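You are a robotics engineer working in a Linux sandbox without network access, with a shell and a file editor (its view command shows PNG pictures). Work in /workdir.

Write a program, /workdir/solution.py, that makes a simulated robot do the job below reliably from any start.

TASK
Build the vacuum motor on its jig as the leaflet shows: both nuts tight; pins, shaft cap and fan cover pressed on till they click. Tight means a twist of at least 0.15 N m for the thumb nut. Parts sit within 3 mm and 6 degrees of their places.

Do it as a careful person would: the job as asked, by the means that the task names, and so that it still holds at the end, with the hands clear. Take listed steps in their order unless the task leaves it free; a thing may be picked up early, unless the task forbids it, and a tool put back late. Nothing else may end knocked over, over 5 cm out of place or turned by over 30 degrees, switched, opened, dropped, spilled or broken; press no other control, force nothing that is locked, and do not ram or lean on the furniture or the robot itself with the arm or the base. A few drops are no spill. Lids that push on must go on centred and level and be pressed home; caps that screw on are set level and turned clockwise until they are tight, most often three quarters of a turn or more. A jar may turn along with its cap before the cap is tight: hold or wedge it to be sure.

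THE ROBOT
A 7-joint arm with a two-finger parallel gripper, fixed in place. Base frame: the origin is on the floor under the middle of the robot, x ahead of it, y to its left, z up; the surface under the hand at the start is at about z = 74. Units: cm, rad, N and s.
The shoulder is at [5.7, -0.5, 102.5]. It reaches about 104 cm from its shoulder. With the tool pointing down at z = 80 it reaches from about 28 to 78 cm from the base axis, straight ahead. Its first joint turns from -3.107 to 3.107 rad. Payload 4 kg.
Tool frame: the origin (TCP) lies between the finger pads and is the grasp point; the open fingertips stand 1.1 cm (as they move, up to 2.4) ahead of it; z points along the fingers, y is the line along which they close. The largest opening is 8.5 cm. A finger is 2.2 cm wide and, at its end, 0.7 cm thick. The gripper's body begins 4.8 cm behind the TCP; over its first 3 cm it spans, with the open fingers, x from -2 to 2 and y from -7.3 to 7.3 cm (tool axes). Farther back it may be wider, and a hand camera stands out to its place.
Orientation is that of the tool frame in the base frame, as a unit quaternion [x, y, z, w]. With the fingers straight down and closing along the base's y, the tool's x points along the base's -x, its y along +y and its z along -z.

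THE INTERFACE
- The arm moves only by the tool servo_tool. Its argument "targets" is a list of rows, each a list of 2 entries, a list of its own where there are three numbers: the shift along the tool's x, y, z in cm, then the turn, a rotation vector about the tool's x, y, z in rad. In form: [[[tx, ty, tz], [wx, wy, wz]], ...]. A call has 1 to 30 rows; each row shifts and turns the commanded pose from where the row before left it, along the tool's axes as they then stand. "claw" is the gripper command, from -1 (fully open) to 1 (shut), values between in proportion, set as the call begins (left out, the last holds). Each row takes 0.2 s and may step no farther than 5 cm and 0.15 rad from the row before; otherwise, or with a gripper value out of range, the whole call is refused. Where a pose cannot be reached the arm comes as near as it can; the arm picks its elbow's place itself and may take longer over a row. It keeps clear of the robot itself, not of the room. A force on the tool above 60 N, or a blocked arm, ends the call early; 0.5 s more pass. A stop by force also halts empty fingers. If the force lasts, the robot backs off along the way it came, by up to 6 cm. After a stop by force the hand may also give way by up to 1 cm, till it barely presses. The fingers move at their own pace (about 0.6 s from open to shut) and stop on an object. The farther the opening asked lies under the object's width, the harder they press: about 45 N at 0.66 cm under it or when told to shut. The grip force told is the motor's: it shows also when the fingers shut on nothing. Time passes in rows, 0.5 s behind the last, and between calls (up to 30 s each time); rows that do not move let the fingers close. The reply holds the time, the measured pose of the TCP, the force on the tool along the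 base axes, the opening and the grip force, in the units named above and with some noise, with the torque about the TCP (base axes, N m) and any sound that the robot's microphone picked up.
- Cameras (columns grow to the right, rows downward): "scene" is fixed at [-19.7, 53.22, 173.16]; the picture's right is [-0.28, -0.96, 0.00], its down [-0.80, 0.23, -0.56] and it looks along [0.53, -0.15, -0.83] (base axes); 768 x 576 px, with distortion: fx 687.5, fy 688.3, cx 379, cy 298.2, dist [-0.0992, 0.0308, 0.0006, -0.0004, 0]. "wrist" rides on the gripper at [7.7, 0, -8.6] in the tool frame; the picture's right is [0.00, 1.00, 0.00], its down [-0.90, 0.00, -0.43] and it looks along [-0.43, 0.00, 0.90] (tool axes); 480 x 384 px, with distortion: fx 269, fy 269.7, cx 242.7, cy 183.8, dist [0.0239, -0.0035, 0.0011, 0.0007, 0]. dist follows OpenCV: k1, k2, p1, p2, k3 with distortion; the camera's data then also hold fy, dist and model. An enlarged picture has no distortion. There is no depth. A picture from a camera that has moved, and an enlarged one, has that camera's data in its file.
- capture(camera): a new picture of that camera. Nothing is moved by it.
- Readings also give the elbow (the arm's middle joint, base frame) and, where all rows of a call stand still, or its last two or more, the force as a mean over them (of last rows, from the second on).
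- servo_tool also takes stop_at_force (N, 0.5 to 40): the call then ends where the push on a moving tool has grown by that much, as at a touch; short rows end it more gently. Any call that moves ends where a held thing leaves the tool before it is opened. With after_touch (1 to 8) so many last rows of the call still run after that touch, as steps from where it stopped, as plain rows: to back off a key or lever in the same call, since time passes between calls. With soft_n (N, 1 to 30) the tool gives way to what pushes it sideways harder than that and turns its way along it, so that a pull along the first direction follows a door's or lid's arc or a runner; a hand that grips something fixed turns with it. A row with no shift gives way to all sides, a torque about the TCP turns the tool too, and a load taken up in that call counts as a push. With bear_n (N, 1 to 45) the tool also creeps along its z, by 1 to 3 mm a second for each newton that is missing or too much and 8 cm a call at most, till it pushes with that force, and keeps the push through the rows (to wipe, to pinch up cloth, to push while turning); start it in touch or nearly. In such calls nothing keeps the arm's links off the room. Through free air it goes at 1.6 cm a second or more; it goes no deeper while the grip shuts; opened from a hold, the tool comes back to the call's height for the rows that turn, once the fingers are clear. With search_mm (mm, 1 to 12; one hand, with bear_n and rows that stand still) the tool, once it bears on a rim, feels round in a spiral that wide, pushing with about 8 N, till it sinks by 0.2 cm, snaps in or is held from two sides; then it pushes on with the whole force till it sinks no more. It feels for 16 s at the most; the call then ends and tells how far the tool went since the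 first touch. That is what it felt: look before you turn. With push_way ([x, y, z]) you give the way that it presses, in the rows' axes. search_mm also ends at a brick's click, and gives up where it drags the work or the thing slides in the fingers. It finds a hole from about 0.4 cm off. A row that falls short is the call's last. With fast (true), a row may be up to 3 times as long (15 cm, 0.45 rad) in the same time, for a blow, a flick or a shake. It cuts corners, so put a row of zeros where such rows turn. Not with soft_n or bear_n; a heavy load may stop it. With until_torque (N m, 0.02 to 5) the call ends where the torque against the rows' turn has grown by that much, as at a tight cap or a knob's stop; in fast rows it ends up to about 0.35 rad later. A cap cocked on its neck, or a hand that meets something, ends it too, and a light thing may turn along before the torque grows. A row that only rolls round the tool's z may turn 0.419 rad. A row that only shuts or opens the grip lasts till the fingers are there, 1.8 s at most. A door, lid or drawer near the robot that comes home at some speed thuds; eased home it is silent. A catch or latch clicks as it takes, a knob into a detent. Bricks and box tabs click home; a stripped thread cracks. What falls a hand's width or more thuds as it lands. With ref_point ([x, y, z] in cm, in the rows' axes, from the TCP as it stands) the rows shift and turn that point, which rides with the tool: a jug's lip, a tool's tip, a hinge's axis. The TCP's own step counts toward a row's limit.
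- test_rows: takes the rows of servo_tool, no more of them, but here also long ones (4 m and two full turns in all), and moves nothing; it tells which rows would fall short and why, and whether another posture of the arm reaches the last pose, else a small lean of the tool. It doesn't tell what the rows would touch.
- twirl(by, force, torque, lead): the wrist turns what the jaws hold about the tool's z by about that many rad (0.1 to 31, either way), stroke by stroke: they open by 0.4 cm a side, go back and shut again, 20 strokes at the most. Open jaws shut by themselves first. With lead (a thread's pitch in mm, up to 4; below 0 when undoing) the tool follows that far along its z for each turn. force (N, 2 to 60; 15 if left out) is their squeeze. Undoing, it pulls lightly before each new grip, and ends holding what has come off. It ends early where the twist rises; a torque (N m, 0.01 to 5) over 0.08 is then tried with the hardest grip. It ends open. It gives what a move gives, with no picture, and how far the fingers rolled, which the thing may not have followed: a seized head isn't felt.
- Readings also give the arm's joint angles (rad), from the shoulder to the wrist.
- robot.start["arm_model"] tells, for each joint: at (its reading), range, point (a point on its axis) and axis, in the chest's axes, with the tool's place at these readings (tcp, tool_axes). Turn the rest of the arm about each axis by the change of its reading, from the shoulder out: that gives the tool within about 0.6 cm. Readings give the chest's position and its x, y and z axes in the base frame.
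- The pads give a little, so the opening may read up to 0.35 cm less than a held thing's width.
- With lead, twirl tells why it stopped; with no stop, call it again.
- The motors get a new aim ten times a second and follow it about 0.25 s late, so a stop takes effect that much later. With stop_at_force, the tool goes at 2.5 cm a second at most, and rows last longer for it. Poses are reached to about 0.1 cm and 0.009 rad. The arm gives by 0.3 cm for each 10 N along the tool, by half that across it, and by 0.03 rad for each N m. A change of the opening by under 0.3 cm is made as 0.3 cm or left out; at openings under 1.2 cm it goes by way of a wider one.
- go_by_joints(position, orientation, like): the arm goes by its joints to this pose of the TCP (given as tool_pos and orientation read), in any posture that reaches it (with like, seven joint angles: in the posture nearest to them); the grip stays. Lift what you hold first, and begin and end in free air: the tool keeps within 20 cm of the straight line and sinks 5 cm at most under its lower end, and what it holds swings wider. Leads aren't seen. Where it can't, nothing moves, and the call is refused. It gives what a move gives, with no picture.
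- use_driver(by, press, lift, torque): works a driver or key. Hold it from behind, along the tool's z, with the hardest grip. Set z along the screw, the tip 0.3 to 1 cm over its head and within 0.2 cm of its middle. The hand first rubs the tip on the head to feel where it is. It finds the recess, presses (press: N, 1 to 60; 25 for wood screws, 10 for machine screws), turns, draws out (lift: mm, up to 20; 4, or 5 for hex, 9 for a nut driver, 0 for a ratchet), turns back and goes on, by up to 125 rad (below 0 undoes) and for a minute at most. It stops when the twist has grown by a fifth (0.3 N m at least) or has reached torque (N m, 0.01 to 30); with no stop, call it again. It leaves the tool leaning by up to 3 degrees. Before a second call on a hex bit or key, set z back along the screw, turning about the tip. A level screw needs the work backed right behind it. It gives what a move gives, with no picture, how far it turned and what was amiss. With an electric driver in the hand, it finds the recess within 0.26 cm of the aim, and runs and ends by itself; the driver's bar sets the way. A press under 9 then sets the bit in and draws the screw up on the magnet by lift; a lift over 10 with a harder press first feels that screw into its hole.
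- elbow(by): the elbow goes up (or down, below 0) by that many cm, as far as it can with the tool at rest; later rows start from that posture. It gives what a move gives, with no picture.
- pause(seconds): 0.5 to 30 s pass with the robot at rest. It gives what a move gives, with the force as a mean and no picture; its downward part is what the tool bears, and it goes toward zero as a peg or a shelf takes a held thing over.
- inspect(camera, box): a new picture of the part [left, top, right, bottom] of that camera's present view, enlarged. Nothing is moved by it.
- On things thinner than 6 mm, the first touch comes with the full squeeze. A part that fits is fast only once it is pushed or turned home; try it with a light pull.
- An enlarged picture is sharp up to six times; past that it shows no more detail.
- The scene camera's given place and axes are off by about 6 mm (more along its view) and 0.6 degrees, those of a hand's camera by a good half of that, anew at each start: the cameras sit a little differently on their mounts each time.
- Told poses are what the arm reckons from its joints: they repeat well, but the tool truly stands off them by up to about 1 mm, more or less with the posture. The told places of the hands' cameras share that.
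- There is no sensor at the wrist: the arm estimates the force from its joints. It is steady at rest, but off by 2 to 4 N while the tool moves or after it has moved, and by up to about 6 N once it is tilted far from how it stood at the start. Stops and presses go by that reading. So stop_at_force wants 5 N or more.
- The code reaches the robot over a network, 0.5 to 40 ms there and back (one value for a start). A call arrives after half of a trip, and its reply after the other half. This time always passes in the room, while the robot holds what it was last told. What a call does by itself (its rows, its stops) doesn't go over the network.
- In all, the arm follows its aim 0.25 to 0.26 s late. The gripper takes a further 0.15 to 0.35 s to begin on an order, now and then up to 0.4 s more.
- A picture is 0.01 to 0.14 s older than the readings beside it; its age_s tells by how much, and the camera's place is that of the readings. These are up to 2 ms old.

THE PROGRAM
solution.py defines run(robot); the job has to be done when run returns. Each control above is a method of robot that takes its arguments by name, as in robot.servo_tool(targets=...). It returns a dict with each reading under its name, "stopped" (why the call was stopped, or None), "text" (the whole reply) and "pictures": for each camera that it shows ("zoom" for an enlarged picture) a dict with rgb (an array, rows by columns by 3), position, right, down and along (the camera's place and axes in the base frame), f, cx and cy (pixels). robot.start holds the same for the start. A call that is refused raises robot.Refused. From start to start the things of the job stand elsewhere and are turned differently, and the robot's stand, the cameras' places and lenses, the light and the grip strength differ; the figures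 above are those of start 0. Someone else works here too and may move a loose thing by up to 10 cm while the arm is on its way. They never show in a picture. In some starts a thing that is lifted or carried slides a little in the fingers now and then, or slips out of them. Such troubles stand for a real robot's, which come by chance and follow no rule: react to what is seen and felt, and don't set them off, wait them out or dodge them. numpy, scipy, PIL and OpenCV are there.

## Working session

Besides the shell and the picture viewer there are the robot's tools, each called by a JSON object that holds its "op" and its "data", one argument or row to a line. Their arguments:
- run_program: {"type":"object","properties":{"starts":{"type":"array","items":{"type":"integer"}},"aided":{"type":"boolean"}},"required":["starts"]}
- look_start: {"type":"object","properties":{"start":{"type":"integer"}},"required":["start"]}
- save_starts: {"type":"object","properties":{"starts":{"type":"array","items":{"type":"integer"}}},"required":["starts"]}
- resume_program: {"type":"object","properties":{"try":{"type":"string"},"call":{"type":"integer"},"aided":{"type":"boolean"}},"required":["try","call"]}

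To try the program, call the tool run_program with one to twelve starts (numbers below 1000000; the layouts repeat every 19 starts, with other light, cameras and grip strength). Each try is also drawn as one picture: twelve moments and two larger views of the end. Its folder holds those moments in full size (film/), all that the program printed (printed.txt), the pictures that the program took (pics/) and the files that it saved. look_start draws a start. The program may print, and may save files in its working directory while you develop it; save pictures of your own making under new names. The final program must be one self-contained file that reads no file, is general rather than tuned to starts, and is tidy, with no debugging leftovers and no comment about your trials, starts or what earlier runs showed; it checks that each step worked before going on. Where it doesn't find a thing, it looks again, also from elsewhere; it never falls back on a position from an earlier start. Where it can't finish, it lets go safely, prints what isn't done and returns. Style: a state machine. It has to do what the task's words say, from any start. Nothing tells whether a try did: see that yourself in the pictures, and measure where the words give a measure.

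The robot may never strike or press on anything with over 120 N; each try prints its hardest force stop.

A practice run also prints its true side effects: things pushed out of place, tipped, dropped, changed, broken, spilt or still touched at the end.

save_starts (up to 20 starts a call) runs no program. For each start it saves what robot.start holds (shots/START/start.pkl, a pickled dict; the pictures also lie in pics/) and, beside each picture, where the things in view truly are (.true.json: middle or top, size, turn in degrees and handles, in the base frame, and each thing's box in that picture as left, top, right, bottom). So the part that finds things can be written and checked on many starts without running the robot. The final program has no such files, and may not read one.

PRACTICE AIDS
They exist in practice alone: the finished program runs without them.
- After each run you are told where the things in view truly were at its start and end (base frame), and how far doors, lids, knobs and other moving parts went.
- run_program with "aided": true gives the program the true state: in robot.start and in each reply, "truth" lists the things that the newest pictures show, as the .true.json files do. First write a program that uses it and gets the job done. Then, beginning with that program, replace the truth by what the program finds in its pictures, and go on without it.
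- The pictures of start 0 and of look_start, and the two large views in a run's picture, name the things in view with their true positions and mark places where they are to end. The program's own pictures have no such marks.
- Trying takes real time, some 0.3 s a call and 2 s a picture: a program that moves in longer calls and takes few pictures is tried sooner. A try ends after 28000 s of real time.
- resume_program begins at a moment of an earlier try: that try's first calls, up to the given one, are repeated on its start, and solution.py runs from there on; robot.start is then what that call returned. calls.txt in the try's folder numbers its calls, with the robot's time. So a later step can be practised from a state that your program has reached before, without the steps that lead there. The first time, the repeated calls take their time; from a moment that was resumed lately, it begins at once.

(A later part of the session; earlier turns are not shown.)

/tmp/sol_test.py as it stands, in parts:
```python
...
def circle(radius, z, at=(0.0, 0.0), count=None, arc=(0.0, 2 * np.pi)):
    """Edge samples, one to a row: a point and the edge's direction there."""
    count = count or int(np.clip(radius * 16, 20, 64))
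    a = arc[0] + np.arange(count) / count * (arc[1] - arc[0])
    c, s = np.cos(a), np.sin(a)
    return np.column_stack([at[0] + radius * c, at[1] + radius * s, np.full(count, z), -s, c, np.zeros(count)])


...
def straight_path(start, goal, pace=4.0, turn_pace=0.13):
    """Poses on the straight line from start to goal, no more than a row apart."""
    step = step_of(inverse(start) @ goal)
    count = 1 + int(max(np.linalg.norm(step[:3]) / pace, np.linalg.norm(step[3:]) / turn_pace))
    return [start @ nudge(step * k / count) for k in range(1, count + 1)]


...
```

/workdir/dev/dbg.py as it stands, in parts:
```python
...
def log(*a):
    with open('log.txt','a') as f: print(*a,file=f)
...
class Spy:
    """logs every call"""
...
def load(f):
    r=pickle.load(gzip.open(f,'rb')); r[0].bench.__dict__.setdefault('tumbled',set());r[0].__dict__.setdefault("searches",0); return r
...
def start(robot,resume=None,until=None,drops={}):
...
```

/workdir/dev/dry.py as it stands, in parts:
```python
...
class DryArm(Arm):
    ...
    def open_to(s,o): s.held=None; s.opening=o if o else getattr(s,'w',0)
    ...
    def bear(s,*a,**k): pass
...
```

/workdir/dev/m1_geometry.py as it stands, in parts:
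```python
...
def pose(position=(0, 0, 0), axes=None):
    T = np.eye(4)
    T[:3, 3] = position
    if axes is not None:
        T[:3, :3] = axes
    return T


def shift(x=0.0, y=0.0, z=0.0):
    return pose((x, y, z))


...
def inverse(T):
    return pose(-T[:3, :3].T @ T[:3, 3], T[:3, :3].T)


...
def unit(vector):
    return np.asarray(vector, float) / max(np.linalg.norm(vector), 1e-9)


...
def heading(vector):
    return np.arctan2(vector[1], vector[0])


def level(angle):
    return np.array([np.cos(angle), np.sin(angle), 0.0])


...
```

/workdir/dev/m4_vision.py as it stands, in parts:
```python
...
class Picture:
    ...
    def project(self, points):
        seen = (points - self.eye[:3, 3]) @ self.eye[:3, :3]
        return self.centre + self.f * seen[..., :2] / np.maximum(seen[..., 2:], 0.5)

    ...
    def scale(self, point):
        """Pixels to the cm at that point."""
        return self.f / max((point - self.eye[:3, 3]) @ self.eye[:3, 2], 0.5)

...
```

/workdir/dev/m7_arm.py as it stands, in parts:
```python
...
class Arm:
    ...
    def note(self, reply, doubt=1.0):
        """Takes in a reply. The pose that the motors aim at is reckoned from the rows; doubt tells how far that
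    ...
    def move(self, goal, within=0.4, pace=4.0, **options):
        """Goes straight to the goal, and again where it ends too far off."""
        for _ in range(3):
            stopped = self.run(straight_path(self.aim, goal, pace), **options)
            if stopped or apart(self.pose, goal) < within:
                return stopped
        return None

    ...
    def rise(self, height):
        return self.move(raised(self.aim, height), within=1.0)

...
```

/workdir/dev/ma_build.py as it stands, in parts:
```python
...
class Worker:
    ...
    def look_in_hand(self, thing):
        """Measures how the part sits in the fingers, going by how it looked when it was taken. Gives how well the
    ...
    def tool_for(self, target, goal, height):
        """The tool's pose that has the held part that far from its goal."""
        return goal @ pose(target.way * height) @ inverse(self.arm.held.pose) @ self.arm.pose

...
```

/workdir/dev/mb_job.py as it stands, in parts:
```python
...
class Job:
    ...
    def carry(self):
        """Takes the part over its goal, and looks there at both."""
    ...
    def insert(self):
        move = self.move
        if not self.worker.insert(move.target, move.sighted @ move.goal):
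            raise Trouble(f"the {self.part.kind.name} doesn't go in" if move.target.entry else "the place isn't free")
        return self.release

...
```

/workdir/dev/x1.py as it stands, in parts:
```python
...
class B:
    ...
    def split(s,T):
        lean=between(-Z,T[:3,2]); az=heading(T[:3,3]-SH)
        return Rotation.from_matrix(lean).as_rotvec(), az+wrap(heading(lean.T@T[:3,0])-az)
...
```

{"op": "run_program", "data": {
  "starts": [100]
}}

```text
start 100: the program ran to its end; ended at 384 s after 195 calls; force stops 0; side effects: vm stator is still touched; picture: runs/042_start100/film.png
truly, at the start (base frame, cm): end frame middle [40.3, 43.3, 79.8], turned -19.0 degrees; wound stator middle [44.9, 68.6, 76.3], turned -134.0 degrees; wound rotor middle [40.6, -5.2, 76.0], turned -63.0 degrees; fan bracket middle [70.9, 73.8, 75.5], turned 169.0 degrees; shaft spacer middle [67.9, 27.9, 74.5], turned -65.0 degrees; fan impeller middle [61.2, 54.5, 75.0], turned 4.0 degrees; flanged collar middle [41.0, 2.2, 74.5], turned 62.0 degrees; inlet seal middle [66.6, 21.3, 74.5], turned 177.0 degrees; motor bearing middle [71.6, -4.4, 74.4], turned 69.0 degrees; brush holder middle [34.2, 25.7, 74.7], turned 48.0 degrees; motor bearing middle [35.6, 11.9, 74.4], turned 85.0 degrees; brush holder middle [67.0, 37.6, 74.7], turned 55.0 degrees; shaft cap middle [60.9, 11.8, 74.7], turned 145.0 degrees; fan cover middle [55.0, -15.4, 76.7], turned 93.0 degrees; lock pin middle [53.4, 35.7, 76.0], turned 57.0 degrees; lock pin middle [37.6, 32.0, 74.6], turned -56.0 degrees
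truly, at the end (base frame, cm): end frame middle [52.5, 32.0, 81.2], turned 90.0 degrees; wound stator middle [39.6, 32.6, 85.6], turned -167.0 degrees; wound rotor middle [40.6, -5.2, 76.0], turned -63.0 degrees; fan bracket middle [70.9, 73.8, 75.5], turned 169.0 degrees; shaft spacer middle [67.9, 27.9, 74.5], turned -65.0 degrees; fan impeller middle [61.2, 54.5, 75.0], turned 4.0 degrees; flanged collar middle [41.0, 2.2, 74.5], turned 62.0 degrees; inlet seal middle [66.6, 21.3, 74.5], turned 177.0 degrees; motor bearing middle [71.6, -4.4, 74.4], turned 69.0 degrees; brush holder middle [34.2, 25.7, 74.7], turned 48.0 degrees; motor bearing middle [52.6, 32.0, 76.8], turned -59.0 degrees; brush holder middle [67.0, 37.6, 74.7], turned 55.0 degrees; shaft cap middle [60.9, 11.8, 74.7], turned 145.0 degrees; fan cover middle [55.0, -15.4, 76.7], turned 93.0 degrees; lock pin middle [42.0, 55.6, 74.6], turned -3.0 degrees; lock pin middle [37.6, 32.0, 74.6], turned -56.0 degrees
```

```bash
cd /workdir; n=$(grep -n "STATE choose.*\[stator\]" runs/042_start100/log.txt | head -1 | cut -d: -f1); sed -n "$n,+50p" runs/042_start100/log.txt | cut -c1-190; echo; grep -h "^PLAN" runs/04[02]*/log.txt runs/03[89]*/log.txt | grep "stator\|frame\|holder.*mat" | cut -c1-120 | head -50
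```

```text
STATE choose #171 [stator] bearing 
STATE locate #171 [stator] stator 
#172 servo 5  t 347.9 [50.03, 22.63, 96.16] F [-2.1, -0.8, 0.9] o 1.33 q   
#173 go_by 0 {'like': [0.19, 0.84, -0.54, 1.31, 0.5, 0.66, 0.1]} t 350.8 [61.41, 37.38, 91.04] F [-2.0, -2.4, -0.2] o 1.33 q [0.1, 0.9, -0.7, 1.3, 0.4, 0.8, 0.2]  
#174 go_by 0 {'like': [1.05, 0.96, 0.0, 0.62, 0.0, 1.31, -0.0]} t 353.9 [42.27, 63.86, 96.17] F [-2.4, -2.6, -1.4] o 1.33 q [1.0, 1.0, -0.0, 0.6, 0.0, 1.3, -0.0]  
#175 servo 3  t 355.0 [42.25, 63.81, 90.23] F [-1.2, -1.0, 1.0] o 1.33 q   
FIT f0176_042 recognise stator step [-0.02   0.032 -0.001  0.    -0.    -0.004] borne 0.70 [44.887 68.526 73.954] yaw 45.4 tilt 0.0
STATE plan #176 [stator] stator 
PLAN stator -> mat cost 7.30 w 5.80 tilts 14 14 [44.9 68.5 76.3] [39.  43.5 73.9] cpu 4.0
STATE grasp #176 [stator] stator 
#177 servo 1 {'claw': -0.6} t 360.4 [42.26, 63.81, 90.22] F [-1.2, -1.1, 1.0] o 6.77 q   
#178 servo 12  t 363.6 [44.77, 68.42, 80.74] F [-1.5, -1.9, 1.3] o 6.77 q   
FIT f0179_043 take stator step [ 0.014  0.023  0.002 -0.    -0.    -0.005] borne 0.57 [44.901 68.549 73.956] yaw 45.1 tilt 0.0
#180 servo 2 {'stop_at_force': 15} t 365.4 [44.89, 68.47, 78.29] F [-0.4, -2.9, 1.0] o 6.77 q   
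#181 servo 5 {'stop_at_force': 12} t 366.9 [44.88, 68.48, 76.79] F [-2.6, -0.6, -1.7] o 6.77 q   
#182 servo 1 {'claw': 1.0} t 368.6 [44.85, 68.45, 76.83] F [-4.4, -3.5, -0.3] o 6.44 q   
FIT f0183_044 trace stator step [-0.035  0.07   0.002  0.    -0.     0.001] borne 0.72 [44.849 68.602 73.952] yaw 45.2 tilt 0.0
FIT f0183_045 trace stator step [ 0.048  0.02  -0.002 -0.    -0.     0.   ] borne 0.72 [44.875 68.579 73.93 ] yaw 45.1 tilt 0.0
FIT f0183_046 trace stator step [ 0.044  0.022 -0.002 -0.    -0.     0.   ] borne 0.71 [44.878 68.577 73.932] yaw 45.1 tilt 0.0
#184 servo 2  t 369.8 [44.89, 68.59, 80.18] F [-1.4, -2.5, -4.4] o 6.44 q   
STATE carry #184 [stator] stator 
#185 servo 15  t 373.6 [38.84, 43.43, 78.44] F [-1.5, -1.7, -5.7] o 6.44 q   
FIT f0186_047 look_in_hand stator step [-0.002  0.    -0.    -0.001 -0.    -0.001] borne 0.80 [38.952 43.372 75.556] yaw -44.8 tilt 0.3
FIT f0186_048 look_in_hand stator step [ 0.079 -0.017 -0.093 -0.007  0.01   0.005] borne 0.78 [39.003 43.463 75.64 ] yaw -44.9 tilt 0.5
STATE insert #186 [stator] stator 
#187 servo 2 {'stop_at_force': 15} t 374.6 [38.89, 43.65, 78.01] F [-2.3, -1.5, -7.7] o 6.44 q   
#188 servo 3 {'stop_at_force': 15} t 375.8 [38.91, 43.64, 77.29] F [-2.1, 0.1, -5.9] o 6.44 q   
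#189 servo 4 {'stop_at_force': 10} t 377.4 [38.87, 43.56, 76.85] F [-1.3, -1.8, -4.5] o 6.44 q [1.2, 0.9, 0.2, 1.4, 0.1, 0.9, -0.3] stopped in row 4: the force on the tool changed by as much
INSERTED h 0.02 aside 0.02 tilt 0.003
STATE release #189 [stator] stator 
#190 servo 1 {'claw': -0.48} t 378.7 [38.92, 43.59, 76.84] F [-2.1, -2.8, 0.2] o 6.4 q   
#191 servo 4  t 380.0 [38.83, 43.59, 80.82] F [-2.2, -1.5, -5.4] o 6.4 q   
STATE choose #191 [stator] stator 
STATE locate #191 [stator] stator 
#192 servo 4  t 381.6 [35.75, 39.22, 90.09] F [-3.2, -1.6, -6.6] o 6.4 q   
FIT f0193_049 recognise stator step [ 0.326  0.536 -0.001 -0.     0.     0.052] borne 0.04 [39.326 44.036 73.948] yaw -41.6 tilt 0.0
#194 servo 9  t 384.1 [39.6, 32.14, 85.93] F [-2.3, -1.3, -4.9] o 6.4 q   
FIT f0195_050 recognise stator step [ 0.182 -0.19  -0.     0.     0.     0.012] borne 0.06 [39.182 43.31  73.948] yaw -43.9 tilt 0.0
STATE search #195 [stator] stator 
SAY Not done: stator, rotor, first brush holder, second brush holder, first lock pin, second lock pin, fan bracket, upper bearing, first thumb nut, second thumb nut, spacer, impeller, collar

PLAN end frame -> end frame cost 0.43 w 2.08 tilts 0 0 [21.8 35.1 79.8] [49.9 24.4 75.5] cpu 0.1
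PLAN stator -> stator cost 0.48 w 5.80 tilts 0 0 [13.9 49.4 76.3] [49.9 24.4 79.8] cpu 0.1
PLAN brush holder -> mat cost 2.38 w 2.00 tilts 15 15 [47.4 50.2 74.6] [21.4 52.8 74. ] cpu 8.2
PLAN end frame -> end frame cost 0.51 w 2.08 tilts 0 0 [26.6 37.7 79.8] [49.9 31.5 75.5] cpu 0.2
PLAN stator -> stator cost 0.58 w 5.80 tilts 0 0 [14.4 50.4 76.3] [49.9 31.5 79.8] cpu 0.1
PLAN brush holder -> mat cost 3.45 w 1.40 tilts 15 15 [41.7 25.2 74.7] [19.9 48.3 74. ] cpu 7.8
PLAN end frame -> end frame cost 0.40 w 2.08 tilts 0 0 [34.2 30.3 79.8] [53.4 28.  75.5] cpu 0.1
PLAN stator -> stator cost 0.48 w 5.80 tilts 0 0 [16.2 39.4 76.3] [53.4 28.  79.9] cpu 0.1
PLAN brush holder -> mat cost 2.90 w 5.80 tilts 0 0 [58.3 38.6 74.7] [22.1 48.3 74. ] cpu 8.3
PLAN end frame -> end frame cost 0.34 w 2.08 tilts 0 0 [38.3 32.1 79.8] [56.9 24.4 75.5] cpu 0.1
PLAN stator -> stator cost 0.42 w 5.80 tilts 0 0 [22.3 53.4 76.3] [56.9 24.4 79.8] cpu 0.1
PLAN brush holder -> mat cost 2.89 w 1.40 tilts 0 0 [64.1 31.8 74.7] [29.7 49.9 74. ] cpu 7.5
PLAN brush holder -> mat cost 2.68 w 2.00 tilts 5 15 [55.4 42.7 75.3] [29.7 49.9 74. ] cpu 8.2
PLAN end frame -> end frame cost 0.42 w 2.08 tilts 0 0 [29.5 28.8 79.8] [46.4 28.  75.5] cpu 0.1
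PLAN stator -> stator cost 0.51 w 5.80 tilts 0 0 [21.9 43.7 76.3] [46.4 28.  79.9] cpu 0.1
PLAN stator -> stator cost 0.46 w 5.80 tilts 0 0 [26.4 38.4 76.3] [46.4 28.  79.9] cpu 0.1
PLAN brush holder -> mat cost 2.96 w 5.80 tilts 0 0 [44.3 17.8 74.7] [19.2 48.4 74. ] cpu 6.8
PLAN brush holder -> mat cost 3.21 w 2.00 tilts 15 15 [67.3 24.6 74.7] [19.8 48.4 74. ] cpu 8.6
PLAN brush holder -> mat cost 3.60 w 5.80 tilts 29 60 [23.7 45.3 74.8] [19.3 47.5 74. ] cpu 0.2
PLAN end frame -> end frame cost 0.48 w 2.08 tilts 0 0 [40.7 26.4 79.8] [60.4 21.  75.5] cpu 0.2
PLAN stator -> stator cost 0.49 w 5.80 tilts 0 0 [26.4 36.7 76.3] [60.5 20.9 79.8] cpu 0.1
PLAN brush holder -> mat cost 2.73 w 2.00 tilts 15 15 [72.4 28.6 74.7] [33.5 45.2 74. ] cpu 8.3
PLAN end frame -> end frame cost 0.41 w 2.08 tilts 0 0 [40.3 43.2 79.8] [52.5 31.9 75.4] cpu 0.2
PLAN stator -> mat cost 7.30 w 5.80 tilts 14 14 [44.9 68.5 76.3] [39.  43.5 73.9] cpu 4.0
PLAN end frame -> end frame cost 0.36 w 2.08 tilts 0 0 [37.8 27.7 79.8] [56.9 24.3 75.5] cpu 0.1
PLAN stator -> stator cost 0.42 w 5.80 tilts 0 0 [30.  39.7 76.3] [57.  24.3 79.8] cpu 0.1
PLAN stator -> stator cost 0.43 w 5.80 tilts 0 0 [28.7 34.4 76.3] [57.  24.3 79.8] cpu 0.1
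PLAN end frame -> end frame cost 0.34 w 2.08 tilts 0 0 [34.  24.2 79.8] [53.4 20.9 75.5] cpu 0.1
PLAN stator -> stator cost 0.43 w 5.80 tilts 0 0 [25.  33.6 76.3] [53.3 20.9 79.8] cpu 0.1
PLAN end frame -> end frame cost 0.47 w 2.08 tilts 0 0 [37.  32.5 79.8] [53.4 27.9 75.5] cpu 0.1
PLAN stator -> stator cost 0.43 w 5.80 tilts 0 0 [21.9 41.4 76.3] [53.4 27.9 79.8] cpu 0.1
PLAN brush holder -> mat cost 2.74 w 5.80 tilts 0 0 [48.4 10.6 74.7] [19.1 48.3 74. ] cpu 8.9
PLAN end frame -> end frame cost 0.44 w 2.08 tilts 0 0 [35.1 27.8 79.8] [60.4 20.9 75.5] cpu 0.1
PLAN stator -> stator cost 0.42 w 5.80 tilts 0 0 [26.5 46.1 76.3] [60.4 20.9 79.8] cpu 0.1
PLAN stator -> stator cost 0.42 w 5.80 tilts 0 0 [30.2 54.6 76.3] [60.4 20.9 79.8] cpu 0.1
PLAN end frame -> end frame cost 0.52 w 2.08 tilts 0 0 [21.5 40.9 79.8] [46.3 35.  75.5] cpu 0.1
PLAN end frame -> end frame cost 0.49 w 2.08 tilts 0 0 [20.2 42.4 79.8] [46.3 35.  75.5] cpu 0.1
PLAN end frame -> end frame cost 0.49 w 2.08 tilts 0 0 [19.8 42.9 79.8] [46.3 35.  75.5] cpu 0.1
PLAN end frame -> end frame cost 0.35 w 2.08 tilts 0 0 [38.4 32.1 79.9] [57.  24.3 75.6] cpu 0.1
PLAN end frame -> end frame cost 0.69 w 2.08 tilts 7 0 [43.4 31.6 80.6] [57.  24.3 75.6] cpu 0.2
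PLAN stator -> stator cost 0.42 w 5.80 tilts 0 0 [22.5 53.4 76.4] [57.  24.3 79.9] cpu 0.1
PLAN brush holder -> mat cost 3.22 w 1.40 tilts 0 0 [64.2 31.8 74.7] [27.5 49.5 74.1] cpu 9.2
PLAN brush holder -> mat cost 2.07 w 1.40 tilts 0 0 [47.9 19.9 74.7] [22.6 51.5 74. ] cpu 3.4
PLAN end frame -> end frame cost 0.34 w 2.08 tilts 0 0 [38.3 24.1 79.8] [56.9 24.4 75.5] cpu 0.1
PLAN stator -> stator cost 0.42 w 5.80 tilts 0 0 [27.8 36.6 76.3] [56.9 24.4 79.9] cpu 0.1
PLAN end frame -> end frame cost 0.42 w 2.08 tilts 0 0 [29.5 28.7 79.8] [46.3 27.9 75.5] cpu 0.1
PLAN stator -> stator cost 0.51 w 5.80 tilts 0 0 [21.8 43.7 76.3] [46.3 27.9 79.8] cpu 0.1
PLAN end frame -> end frame cost 0.48 w 2.08 tilts 0 0 [40.8 26.3 79.8] [60.5 20.9 75.5] cpu 0.1
PLAN stator -> stator cost 0.49 w 5.80 tilts 0 0 [26.5 36.6 76.3] [60.4 20.9 79.9] cpu 0.1
PLAN end frame -> end frame cost 0.52 w 2.08 tilts 0 0 [21.6 41.  79.8] [46.3 35.1 75.5] cpu 0.1
```

```bash
cd /workdir; cat > solution.py <<'E'
import sys; sys.path.insert(0,'/workdir/dev')
import dbg
from dbg import *
def run(robot):
    arm=Arm(robot); print('held',arm.opening,arm.reply['grip_force'])
    for o in (6.3,6.6,6.9,7.3):
        arm.open_to(o); print(o,arm.opening,arm.reply['grip_force'],arm.reply['wrist_force'])
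    arm.rise(8); print(arm.reply['wrist_force'])
    for o in (4.85,2.0,1.3,0.0,1.3):
        arm.open_to(o); print(o,arm.opening,arm.reply['grip_force'])
E
```

```text
(no output)
```

{"op": "resume_program", "data": {
  "try": "042_start100",
  "call": 189
}}

```text
start 100: the program crashed; ended at 377 s after 0 calls; force stops 0; side effects: vm stator is still touched; picture: runs/043_start100/film.png
truly, at the start (base frame, cm): end frame middle [40.3, 43.3, 79.8], turned -19.0 degrees; wound stator middle [44.9, 68.6, 76.3], turned -134.0 degrees; wound rotor middle [40.6, -5.2, 76.0], turned -63.0 degrees; fan bracket middle [70.9, 73.8, 75.5], turned 169.0 degrees; shaft spacer middle [67.9, 27.9, 74.5], turned -65.0 degrees; fan impeller middle [61.2, 54.5, 75.0], turned 4.0 degrees; flanged collar middle [41.0, 2.2, 74.5], turned 62.0 degrees; inlet seal middle [66.6, 21.3, 74.5], turned 177.0 degrees; motor bearing middle [71.6, -4.4, 74.4], turned 69.0 degrees; brush holder middle [34.2, 25.7, 74.7], turned 48.0 degrees; motor bearing middle [35.6, 11.9, 74.4], turned 85.0 degrees; brush holder middle [67.0, 37.6, 74.7], turned 55.0 degrees; shaft cap middle [60.9, 11.8, 74.7], turned 145.0 degrees; fan cover middle [55.0, -15.4, 76.7], turned 93.0 degrees; lock pin middle [53.4, 35.7, 76.0], turned 57.0 degrees; lock pin middle [37.6, 32.0, 74.6], turned -56.0 degrees
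truly, at the end (base frame, cm): end frame middle [52.5, 32.0, 81.2], turned 90.0 degrees; wound stator middle [39.0, 43.5, 76.3], turned 136.0 degrees; fan bracket middle [70.9, 73.8, 75.5], turned 169.0 degrees; shaft spacer middle [67.9, 27.9, 74.5], turned -65.0 degrees; fan impeller middle [61.2, 54.5, 75.0], turned 4.0 degrees; inlet seal middle [66.6, 21.3, 74.5], turned 177.0 degrees; motor bearing middle [71.6, -4.4, 74.4], turned 69.0 degrees; brush holder middle [34.2, 25.7, 74.7], turned 48.0 degrees; motor bearing middle [52.6, 32.0, 76.8], turned -59.0 degrees; brush holder middle [67.0, 37.6, 74.7], turned 55.0 degrees; shaft cap middle [60.9, 11.8, 74.7], turned 145.0 degrees; fan cover middle [55.0, -15.4, 76.7], turned 93.0 degrees; lock pin middle [42.0, 55.6, 74.6], turned -3.0 degrees; lock pin middle [37.6, 32.0, 74.6], turned -56.0 degrees; thumb nut middle [56.5, 8.0, 74.9], turned -69.0 degrees; thumb nut middle [35.9, 54.1, 74.9], turned 165.0 degrees
Traceback (most recent call last):
  File "solution.py", line 5, in run
    arm=Arm(robot); print('held',arm.opening,arm.reply['grip_force'])
  File "/workdir/dev/m7_arm.py", line 18, in __init__
    self.lens = robot.start["pictures"]["wrist"]
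                ~~~~~~~~~~~~~~~~~~~~~~~^^^^^^^^^
KeyError: 'wrist'
```

```bash
cd /workdir; ls runs/042_start100/states | tail -4; cat > solution.py <<'E'
import sys,os; sys.path.insert(0,'/workdir/dev')
import dbg
from dbg import *
def run(robot):
    if robot.start['opening']>6:
        job=load('/workdir/runs/042_start100/states/0186_insert.pkl')[0]; arm=job.arm; arm.robot=robot; arm.held=None; arm.note(robot.start)
        print('held',arm.opening,arm.reply['grip_force'])
        for o in (6.3,6.6,6.9,7.3):
            arm.open_to(o); print(o,arm.opening,arm.reply['grip_force'],arm.reply['wrist_force'])
        arm.rise(8); print(arm.reply['wrist_force'])
        for o in (4.85,2.0,1.3,0.0,1.3):
            arm.open_to(o); print(o,arm.opening,arm.reply['grip_force'])
        return
    job,n,_=load('/workdir/runs/040_start50/states/0777_insert.pkl'); job.robot=job.arm.robot=Spy(robot,n); arm,w,m=job.arm,job.worker,job.move
    t=m.target
    def h(): return np.round(carry(inverse(m.goal),job.part.pose[:3,3]),2)
    for k,(dx,dy) in enumerate(((0,0),(.25,0),(-.25,0),(0,.25),(0,-.25),(.35,.2))):
        g=shift(dx,dy)@m.goal
        arm.move(w.tool_for(t,g,1.2),pace=.5,stop_at_force=15)
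        arm.run(straight_path(arm.aim,w.tool_for(t,g,-.4),.3),stop_at_force=10); a=h()
        t0=arm.reply['time']; r=arm.bear(-Z,12,.4,search_mm=3); print((dx,dy),'touch',a,'after',h(),'t %.0f'%(r['time']-t0),r['wrist_force'],r.get('heard'),r['stopped'])
        if r.get('heard'): break
    print(w.look_in_hand(job.part),h())
E
```

```text
0184_carry.pkl
0186_insert.pkl
0191_choose.pkl
0195_search.pkl
```

{"op": "resume_program", "data": {
  "try": "042_start100",
  "call": 189
}}

```text
start 100: the program ran to its end; ended at 389 s after 10 calls; force stops 0; side effects: none; picture: runs/044_start100/film.png
truly, at the start (base frame, cm): end frame middle [40.3, 43.3, 79.8], turned -19.0 degrees; wound stator middle [44.9, 68.6, 76.3], turned -134.0 degrees; wound rotor middle [40.6, -5.2, 76.0], turned -63.0 degrees; fan bracket middle [70.9, 73.8, 75.5], turned 169.0 degrees; shaft spacer middle [67.9, 27.9, 74.5], turned -65.0 degrees; fan impeller middle [61.2, 54.5, 75.0], turned 4.0 degrees; flanged collar middle [41.0, 2.2, 74.5], turned 62.0 degrees; inlet seal middle [66.6, 21.3, 74.5], turned 177.0 degrees; motor bearing middle [71.6, -4.4, 74.4], turned 69.0 degrees; brush holder middle [34.2, 25.7, 74.7], turned 48.0 degrees; motor bearing middle [35.6, 11.9, 74.4], turned 85.0 degrees; brush holder middle [67.0, 37.6, 74.7], turned 55.0 degrees; shaft cap middle [60.9, 11.8, 74.7], turned 145.0 degrees; fan cover middle [55.0, -15.4, 76.7], turned 93.0 degrees; lock pin middle [53.4, 35.7, 76.0], turned 57.0 degrees; lock pin middle [37.6, 32.0, 74.6], turned -56.0 degrees
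truly, at the end (base frame, cm): end frame middle [52.5, 32.0, 81.2], turned 90.0 degrees; wound stator middle [39.0, 43.6, 76.3], turned 136.0 degrees; wound rotor middle [40.6, -5.2, 76.0], turned -63.0 degrees; fan bracket middle [70.9, 73.8, 75.5], turned 169.0 degrees; shaft spacer middle [67.9, 27.9, 74.5], turned -65.0 degrees; fan impeller middle [61.2, 54.5, 75.0], turned 4.0 degrees; flanged collar middle [41.0, 2.2, 74.5], turned 62.0 degrees; inlet seal middle [66.6, 21.3, 74.5], turned 177.0 degrees; motor bearing middle [71.6, -4.4, 74.4], turned 69.0 degrees; brush holder middle [34.2, 25.7, 74.7], turned 48.0 degrees; motor bearing middle [52.6, 32.0, 76.8], turned -59.0 degrees; brush holder middle [67.0, 37.6, 74.7], turned 55.0 degrees; shaft cap middle [60.9, 11.8, 74.7], turned 145.0 degrees; fan cover middle [55.0, -15.4, 76.7], turned 93.0 degrees; lock pin middle [42.0, 55.6, 74.6], turned -3.0 degrees; lock pin middle [37.6, 32.0, 74.6], turned -56.0 degrees
held 6.44 47.1
6.3 6.4 18.7 [-2.2, -3.0, 0.2]
6.6 6.59 0.0 [-1.2, -2.5, 0.2]
6.9 6.92 0.0 [-1.2, -2.5, 0.2]
7.3 7.33 0.1 [-1.2, -2.4, 0.3]
[-1.3, -1.8, 0.4]
4.85 4.81 0.3
2.0 2.0 0.1
1.3 1.33 0.0
0.0 0.0 36.0
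1.3 1.29 0.0
```

{"op": "resume_program", "data": {
  "try": "040_start50",
  "call": 777
}}

```text
start 50: the program ran to its end; ended at 1890 s after 23 calls; force stops 0; side effects: vm cover is still touched; picture: runs/045_start50/film.png
truly, at the start (base frame, cm): end frame middle [34.2, 30.3, 79.8], turned -177.0 degrees; wound stator middle [16.2, 39.5, 76.3], turned 40.0 degrees; wound rotor middle [75.1, 20.9, 76.0], turned 70.0 degrees; fan bracket middle [29.7, 61.7, 75.5], turned -154.0 degrees; shaft spacer middle [43.9, 23.7, 74.5], turned -111.0 degrees; fan impeller middle [47.0, 53.0, 75.0], turned -83.0 degrees; flanged collar middle [67.5, 2.8, 74.5], turned -86.0 degrees; inlet seal middle [66.4, 21.7, 74.5], turned 75.0 degrees; motor bearing middle [54.6, 2.7, 74.4], turned 59.0 degrees; brush holder middle [49.8, 13.5, 74.7], turned -21.0 degrees; motor bearing middle [68.8, -9.3, 74.4], turned 174.0 degrees; brush holder middle [58.4, 38.5, 74.7], turned -180.0 degrees; shaft cap middle [57.8, 14.2, 74.7], turned 25.0 degrees; fan cover middle [98.6, 17.2, 76.7], turned 29.0 degrees; lock pin middle [60.1, -5.9, 74.6], turned 88.0 degrees; lock pin middle [55.8, 27.7, 76.0], turned 176.0 degrees
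truly, at the end (base frame, cm): end frame middle [53.3, 28.0, 81.3], turned 135.0 degrees; wound stator middle [53.4, 28.0, 82.1], turned -45.0 degrees; fan bracket middle [53.3, 27.9, 85.1], turned 135.0 degrees; fan impeller middle [53.4, 28.0, 88.8], turned -94.0 degrees; flanged collar middle [53.3, 28.0, 88.4], turned -65.0 degrees; inlet seal middle [66.4, 21.7, 74.5], turned 75.0 degrees; motor bearing middle [53.3, 28.0, 76.8], turned -45.0 degrees; brush holder middle [50.4, 30.9, 78.5], turned 135.0 degrees; shaft cap middle [53.3, 28.0, 89.9], turned -90.0 degrees; fan cover middle [53.3, 28.0, 88.3], turned -50.0 degrees; lock pin middle [50.0, 31.3, 79.4], turned 29.0 degrees; leaflet middle [78.0, 49.0, 87.3], turned -45.0 degrees
(0, 0) touch [-0.03 -0.06  0.02] after [-0.02 -0.27  0.05] t 9 [2.3, -2.0, 2.2] None stopped in row 2: it sank and bears again, or is held from two sides; the commanded pose is now the measured one
(0.25, 0) touch [-0.08  0.35 -0.03] after [ 0.05 -0.19 -0.12] t 17 [2.0, 0.1, 7.4] None None
(-0.25, 0) touch [-0.04 -0.11 -0.11] after [-0.04 -0.17 -0.12] t 17 [7.0, -0.7, 6.1] None None
(0, 0.25) touch [-0.21  0.16 -0.01] after [ 0.13 -0.41 -0.02] t 11 [6.5, 5.7, 6.2] None None
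(0, -0.25) touch [ 0.19  0.02 -0.03] after [ 0.07 -0.29 -0.06] t 17 [7.4, 1.7, 7.9] None None
(0.35, 0.2) touch [-0.12  0.43  0.04] after [-0.11 -0.14 -0.08] t 16 [4.4, -8.0, 5.9] None None
(0.6224138743453472, np.False_) [-0.07 -0.24 -0.08]
```

```bash
cd /workdir/dev; cat > _t.py <<'E'
from dbg import *
import glob,re,collections
S=collections.defaultdict(list)
for f in sorted(glob.glob('/workdir/runs/03[6-9]*/log.txt')+glob.glob('/workdir/runs/040*/log.txt')):
    last={}
    for l in open(f):
        m=re.match(r'FIT (\S+) (recognise|take|trace) (.*) step .* borne (\S+) \[(.*)\] yaw \S+ tilt (\S+)',l)
        if not m or float(m.group(4))<.4: continue
        p=np.array(m.group(5).split(),float); last[m.group(2)]=p,m.group(1),m.group(3)
        if m.group(2)=='take' and 'recognise' in last and last['recognise'][2]==m.group(3) and float(m.group(6))<3:
            try: th,P,*_=pickle.load(open(f[:-7]+'fits/%s.pkl'%m.group(1),'rb'))
            except Exception: continue
            T=P[0].hand.pose; d=p-last['recognise'][0]; x=unit(T[:3,0]*[1,1,0]); y=np.cross(Z,x)
            if np.linalg.norm(d)<.4: S[m.group(3)].append((d@x,d@y,np.degrees(np.arccos(-T[2,2]))))
for k,v in S.items():
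    v=np.array(v); u=v[v[:,2]<20]
    print(k,len(u),'mean',u[:,:2].mean(0),'sd',u[:,:2].std(0)) if len(u) else 0
print(np.array(S['fan cover']))
E
./py _t.py; ls ../runs/040_start50/fits | grep -E "f07(66|69|73|76|86)" | tr '\n' ' '; ./py look.py 040 50 1 0766_338 0769_339 0773_341 0786_347 >/dev/null 2>&1; cat look.py
```

```text
spacer 12 mean [-0.017 -0.009] sd [0.034 0.044]
end frame 12 mean [-0.019  0.003] sd [0.04  0.028]
bearing 13 mean [-0.036 -0.016] sd [0.037 0.02 ]
stator 13 mean [-0.025 -0.009] sd [0.036 0.024]
brush holder 32 mean [-0.006 -0.003] sd [0.048 0.032]
fan bracket 11 mean [-0.003  0.003] sd [0.029 0.04 ]
lock pin 1 mean [-0.021 -0.034] sd [0. 0.]
thumb nut 23 mean [-0.032  0.003] sd [0.025 0.03 ]
impeller 10 mean [ 0.007 -0.019] sd [0.027 0.03 ]
collar 8 mean [-0.018 -0.001] sd [0.016 0.021]
fan cover 4 mean [-0.033 -0.033] sd [0.063 0.027]
inlet seal 6 mean [-0.035 -0.   ] sd [0.057 0.02 ]
[[-0.198  0.013 44.586]
 [-0.066  0.052 75.095]
 [-0.061 -0.006 14.993]
 [-0.097  0.001 30.047]
 [-0.078 -0.028 29.875]
 [-0.13   0.001 30.148]
 [-0.012  0.098 45.045]
 [-0.063 -0.049  0.056]
 [ 0.075 -0.07   1.51 ]
 [ 0.021 -0.043 45.079]
 [-0.083 -0.008  0.219]
 [ 0.058  0.069 59.939]
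 [-0.016 -0.049 30.035]]
f0766_338.pkl f0769_339.pkl f0773_340.pkl f0773_341.pkl f0773_342.pkl f0776_343.pkl f0776_344.pkl f0786_346.pkl f0786_347.pkl f0786_348.pkl f0786_349.pkl f0786_350.pkl f0786_351.pkl f0786_352.pkl from dbg import *
import glob
# look.py run start scale fitnumber... : overlays of fit results drawn after enlarging -> /tmp/v/f.png
def big(p,things,k=2,others=()):
    im=cv2.resize(np.ascontiguousarray((255*(p.rgb[...,::-1]/255.)**.75).astype(np.uint8)),None,fx=k,fy=k,interpolation=cv2.INTER_CUBIC)
    for t in things:
        E=shown_edges(t,p,others)
        for u in (p.project(carry(t.pose,E[:,:3]))+.5)*k-.5: cv2.circle(im,(int(round(u[0]*8)),int(round(u[1]*8))),8,(255,0,255),-1,cv2.LINE_AA,3)
    return im
if __name__=='__main__':
    ims=[]
    for n in sys.argv[4:]:
        f=glob.glob('../runs/%s_start%s/fits/f%s*.pkl'%(sys.argv[1],sys.argv[2],n)); f.sort()
        th,ps,sp,ot,ab,r=pickle.load(open(f[0],'rb')); ims+=[big(p,[Thing(th.kind,r[0])],float(sys.argv[3]),[o for o in ot if o is not th]) for p in ps]
    w=max(1,int(1600/ims[0].shape[1])); w=min(w,len(ims)); ims=[cv2.resize(i,ims[0].shape[1::-1]) for i in ims]; ims+=[ims[0]*0]*(-len(ims)%w)
    cv2.imwrite('/tmp/v/f.png',np.vstack([np.hstack(ims[k:k+w]) for k in range(0,len(ims),w)]))
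```

View /tmp/v/f.png

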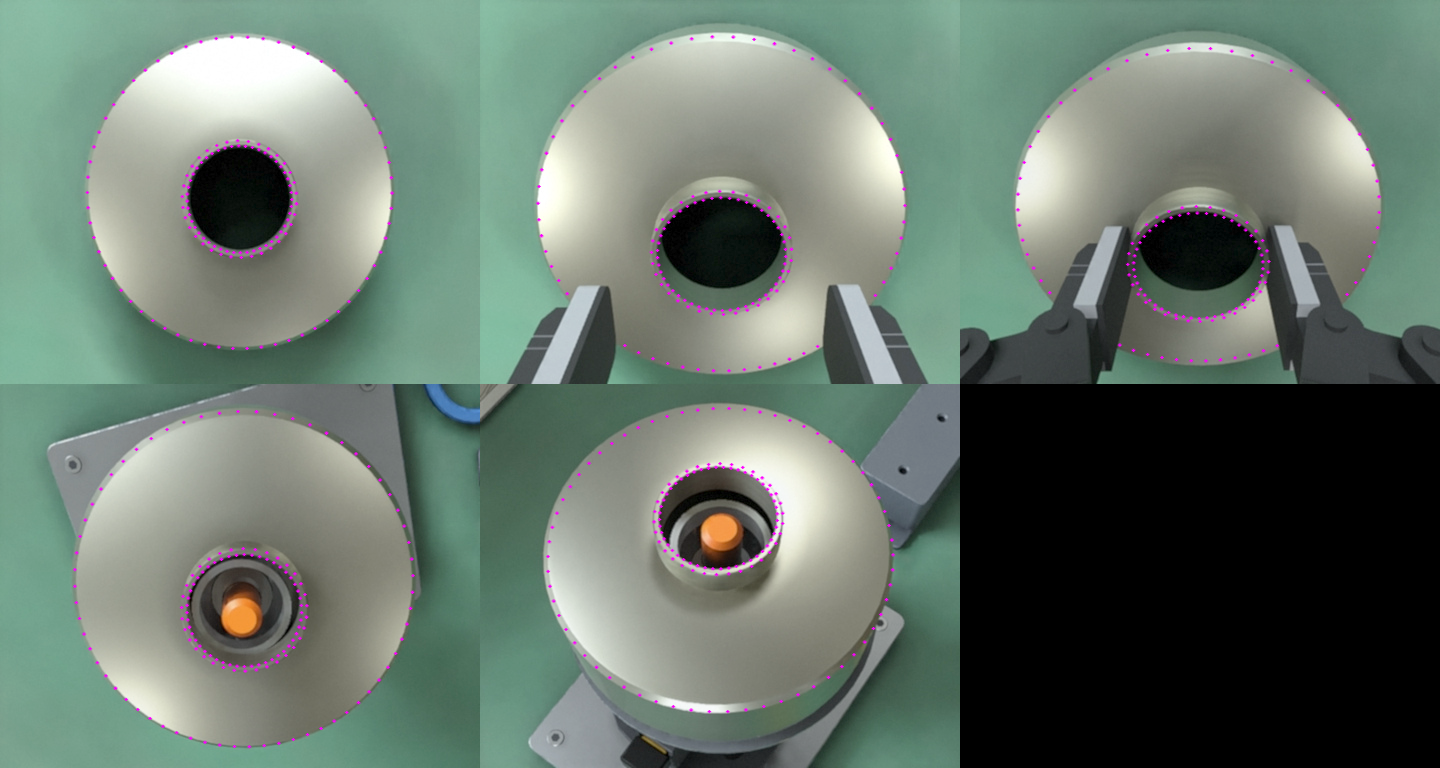

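```bash
cd /workdir/dev; cat > _t.py <<'E'
from dbg import *
import glob,re
# radial strips round the fitted axis: for each picture, intensity along the near and far meridian as function of image ray
rows=[]
for run,names in (('040_start50',('f0766_338','f0769_339','f0773_341','f0853_376')),):
    for n in names:
        th,P,sp,ot,ab,r=pickle.load(open('/workdir/runs/%s/fits/%s.pkl'%(run,n),'rb'))
        for p in P:
            T=r[0]; e=carry(inverse(T),p.eye[:3,3]); a0=heading(e)
            tiles=[]
            for da in (0,np.pi/2,np.pi):
                for (rr,zz) in ((6.25,3.5),(2.07,5.47)):
                    u=p.project(carry(T,rr*level(a0+da)+Z*zz)); s=p.scale(T[:3,3]+Z*zz); w=.6*s
                    M=np.array([[2*w/150,0,u[0]-w],[0,2*w/150,u[1]-w]]); im=cv2.warpAffine(p.rgb[...,::-1].copy(),M,(150,150),flags=cv2.INTER_CUBIC|cv2.WARP_INVERSE_MAP)
                    for (r2,z2) in ((6.25,3.5),(1.983,5.5),(2.17,5.45)):
                        v=(p.project(carry(T,circle(r2,z2,count=240 if r2>3 else 80)[:,:3]))-(u-w))*150/(2*w)
                        for q in v: cv2.circle(im,(int(q[0]),int(q[1])),1,(255,0,255),-1)
                    tiles.append(im)
            rows.append(np.hstack(tiles)); print(n,e.round(1))
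cv2.imwrite('/tmp/v/f.png',np.vstack(rows))
E
./py _t.py; cat meas.py
```

```text
f0766_338 [ 0.2 -0.  29.5]
f0769_339 [-1.8  7.5 19.4]
f0773_341 [-1.8  7.5 15.6]
f0853_376 [ 0.3  8.4 28.4]
f0853_376 [-8.  -9.5 26.6]
from util import *
from old_vision import *
from scipy.optimize import least_squares
L=pickle.load(open('/workdir/runs/005_start0/pics.pkl','rb'))
try: DELTA=np.load('/workdir/dev/delta0.npy')
except Exception: DELTA=np.zeros(6)
def pics(tag,L=L,delta=None): return [Picture(p,eye_of(p)@nudge(DELTA if delta is None else delta)) for p in L if p['tag']==tag]
def orth(p,T,xr,yr,s,ex=X,ey=-Y,o=(0,0,0),**k):
    return ortho({'rgb':p.rgb},carry(T,o),T[:3,:3]@ex,T[:3,:3]@ey,xr,yr,s,pf=lambda _,P:p.project(P),**k)
def draw(p,T,E,sc=1,gamma=.8,vis=None):
    im=cv2.resize((255*(p.rgb[...,::-1]/255.)**gamma).astype(np.uint8),None,fx=sc,fy=sc,interpolation=cv2.INTER_CUBIC)
    for k,u in enumerate((p.project(carry(T,E[:,:3]))+.5)*sc-.5):
        if np.abs(u).max()<5000 and (vis is None or vis[k]): cv2.circle(im,(int(round(u[0]*8)),int(round(u[1]*8))),7,(255,0,255),-1,cv2.LINE_AA,3)
    return im
def fitdims(build,par,free,P,T0,pose_free=(0,1,5),reach=(6,4,3,2,2,1.5),perview=0.03,out='/tmp/v/a.png',cols=3,show=None,sc=1):
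    """build(par)->(solids,edges,cyls); per-view small shifts absorb arm error"""
    par=dict(par); x=np.concatenate([[par[k] for k in free],np.zeros(len(pose_free)),np.zeros(3*len(P))]); nf=len(free); npf=len(pose_free)
    def un(x):
        q=dict(par); q.update(zip(free,x[:nf])); d=np.zeros(6); d[list(pose_free)]=x[nf:nf+npf]
        T=pose(T0[:3,3]+d[:3],turn(d[3:])@T0[:3,:3]); return q,T,[pose(s)@T for s in x[nf+npf:].reshape(-1,3)]
    def edges(m,T,p):
        eye=carry(inverse(T),p.eye[:3,3]); return np.vstack([m[1]]+[flanks(c,eye) for c in m[2]]),eye
    for r in reach:
        q,T,Ts=un(x); m=build(q); obs=[]
        for p,Tv in zip(P,Ts):
            E,eye=edges(m,Tv,p); W=carry(Tv,E[:,:3]); u=p.project(W); n=p.normals(W,E[:,3:]@Tv[:3,:3].T)
            ok=in_sight(m[0],E[:,:3],eye)&p.inside(u,4); d,w=p.edge_offsets(u,n,r); obs.append((u+d[:,None]*n,n,w*ok,ok))
        def res(x):
            q,T,Ts=un(x); m=build(q)
            return np.concatenate([((p.project(carry(Tv,edges(m,Tv,p)[0][:,:3]))-o[0])*o[1]).sum(1)*np.sqrt(o[2]) for p,Tv,o in zip(P,Ts,obs)]+[x[nf+npf:]/perview*2,(x[:nf]-[par[k] for k in free])*1.0])
        x=least_squares(res,x,loss='cauchy',f_scale=r/3,max_nfev=8).x
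    q,T,Ts=un(x); m=build(q)
    print({k:round(float(q[k]),3) for k in free},'pos',T[:3,3].round(3),'yaw',np.degrees(heading(T[:3,0])).round(2),'views',np.abs(x[nf+npf:]).max().round(3))
    ims=[draw(p,Tv,edges(m,Tv,p)[0],sc,vis=o[3]) for p,Tv,o in zip(P,Ts,obs)]
    if show is not None: ims=[ims[i] for i in show]
    if out: mont(ims,out,cols)
    return q,T,ims
```

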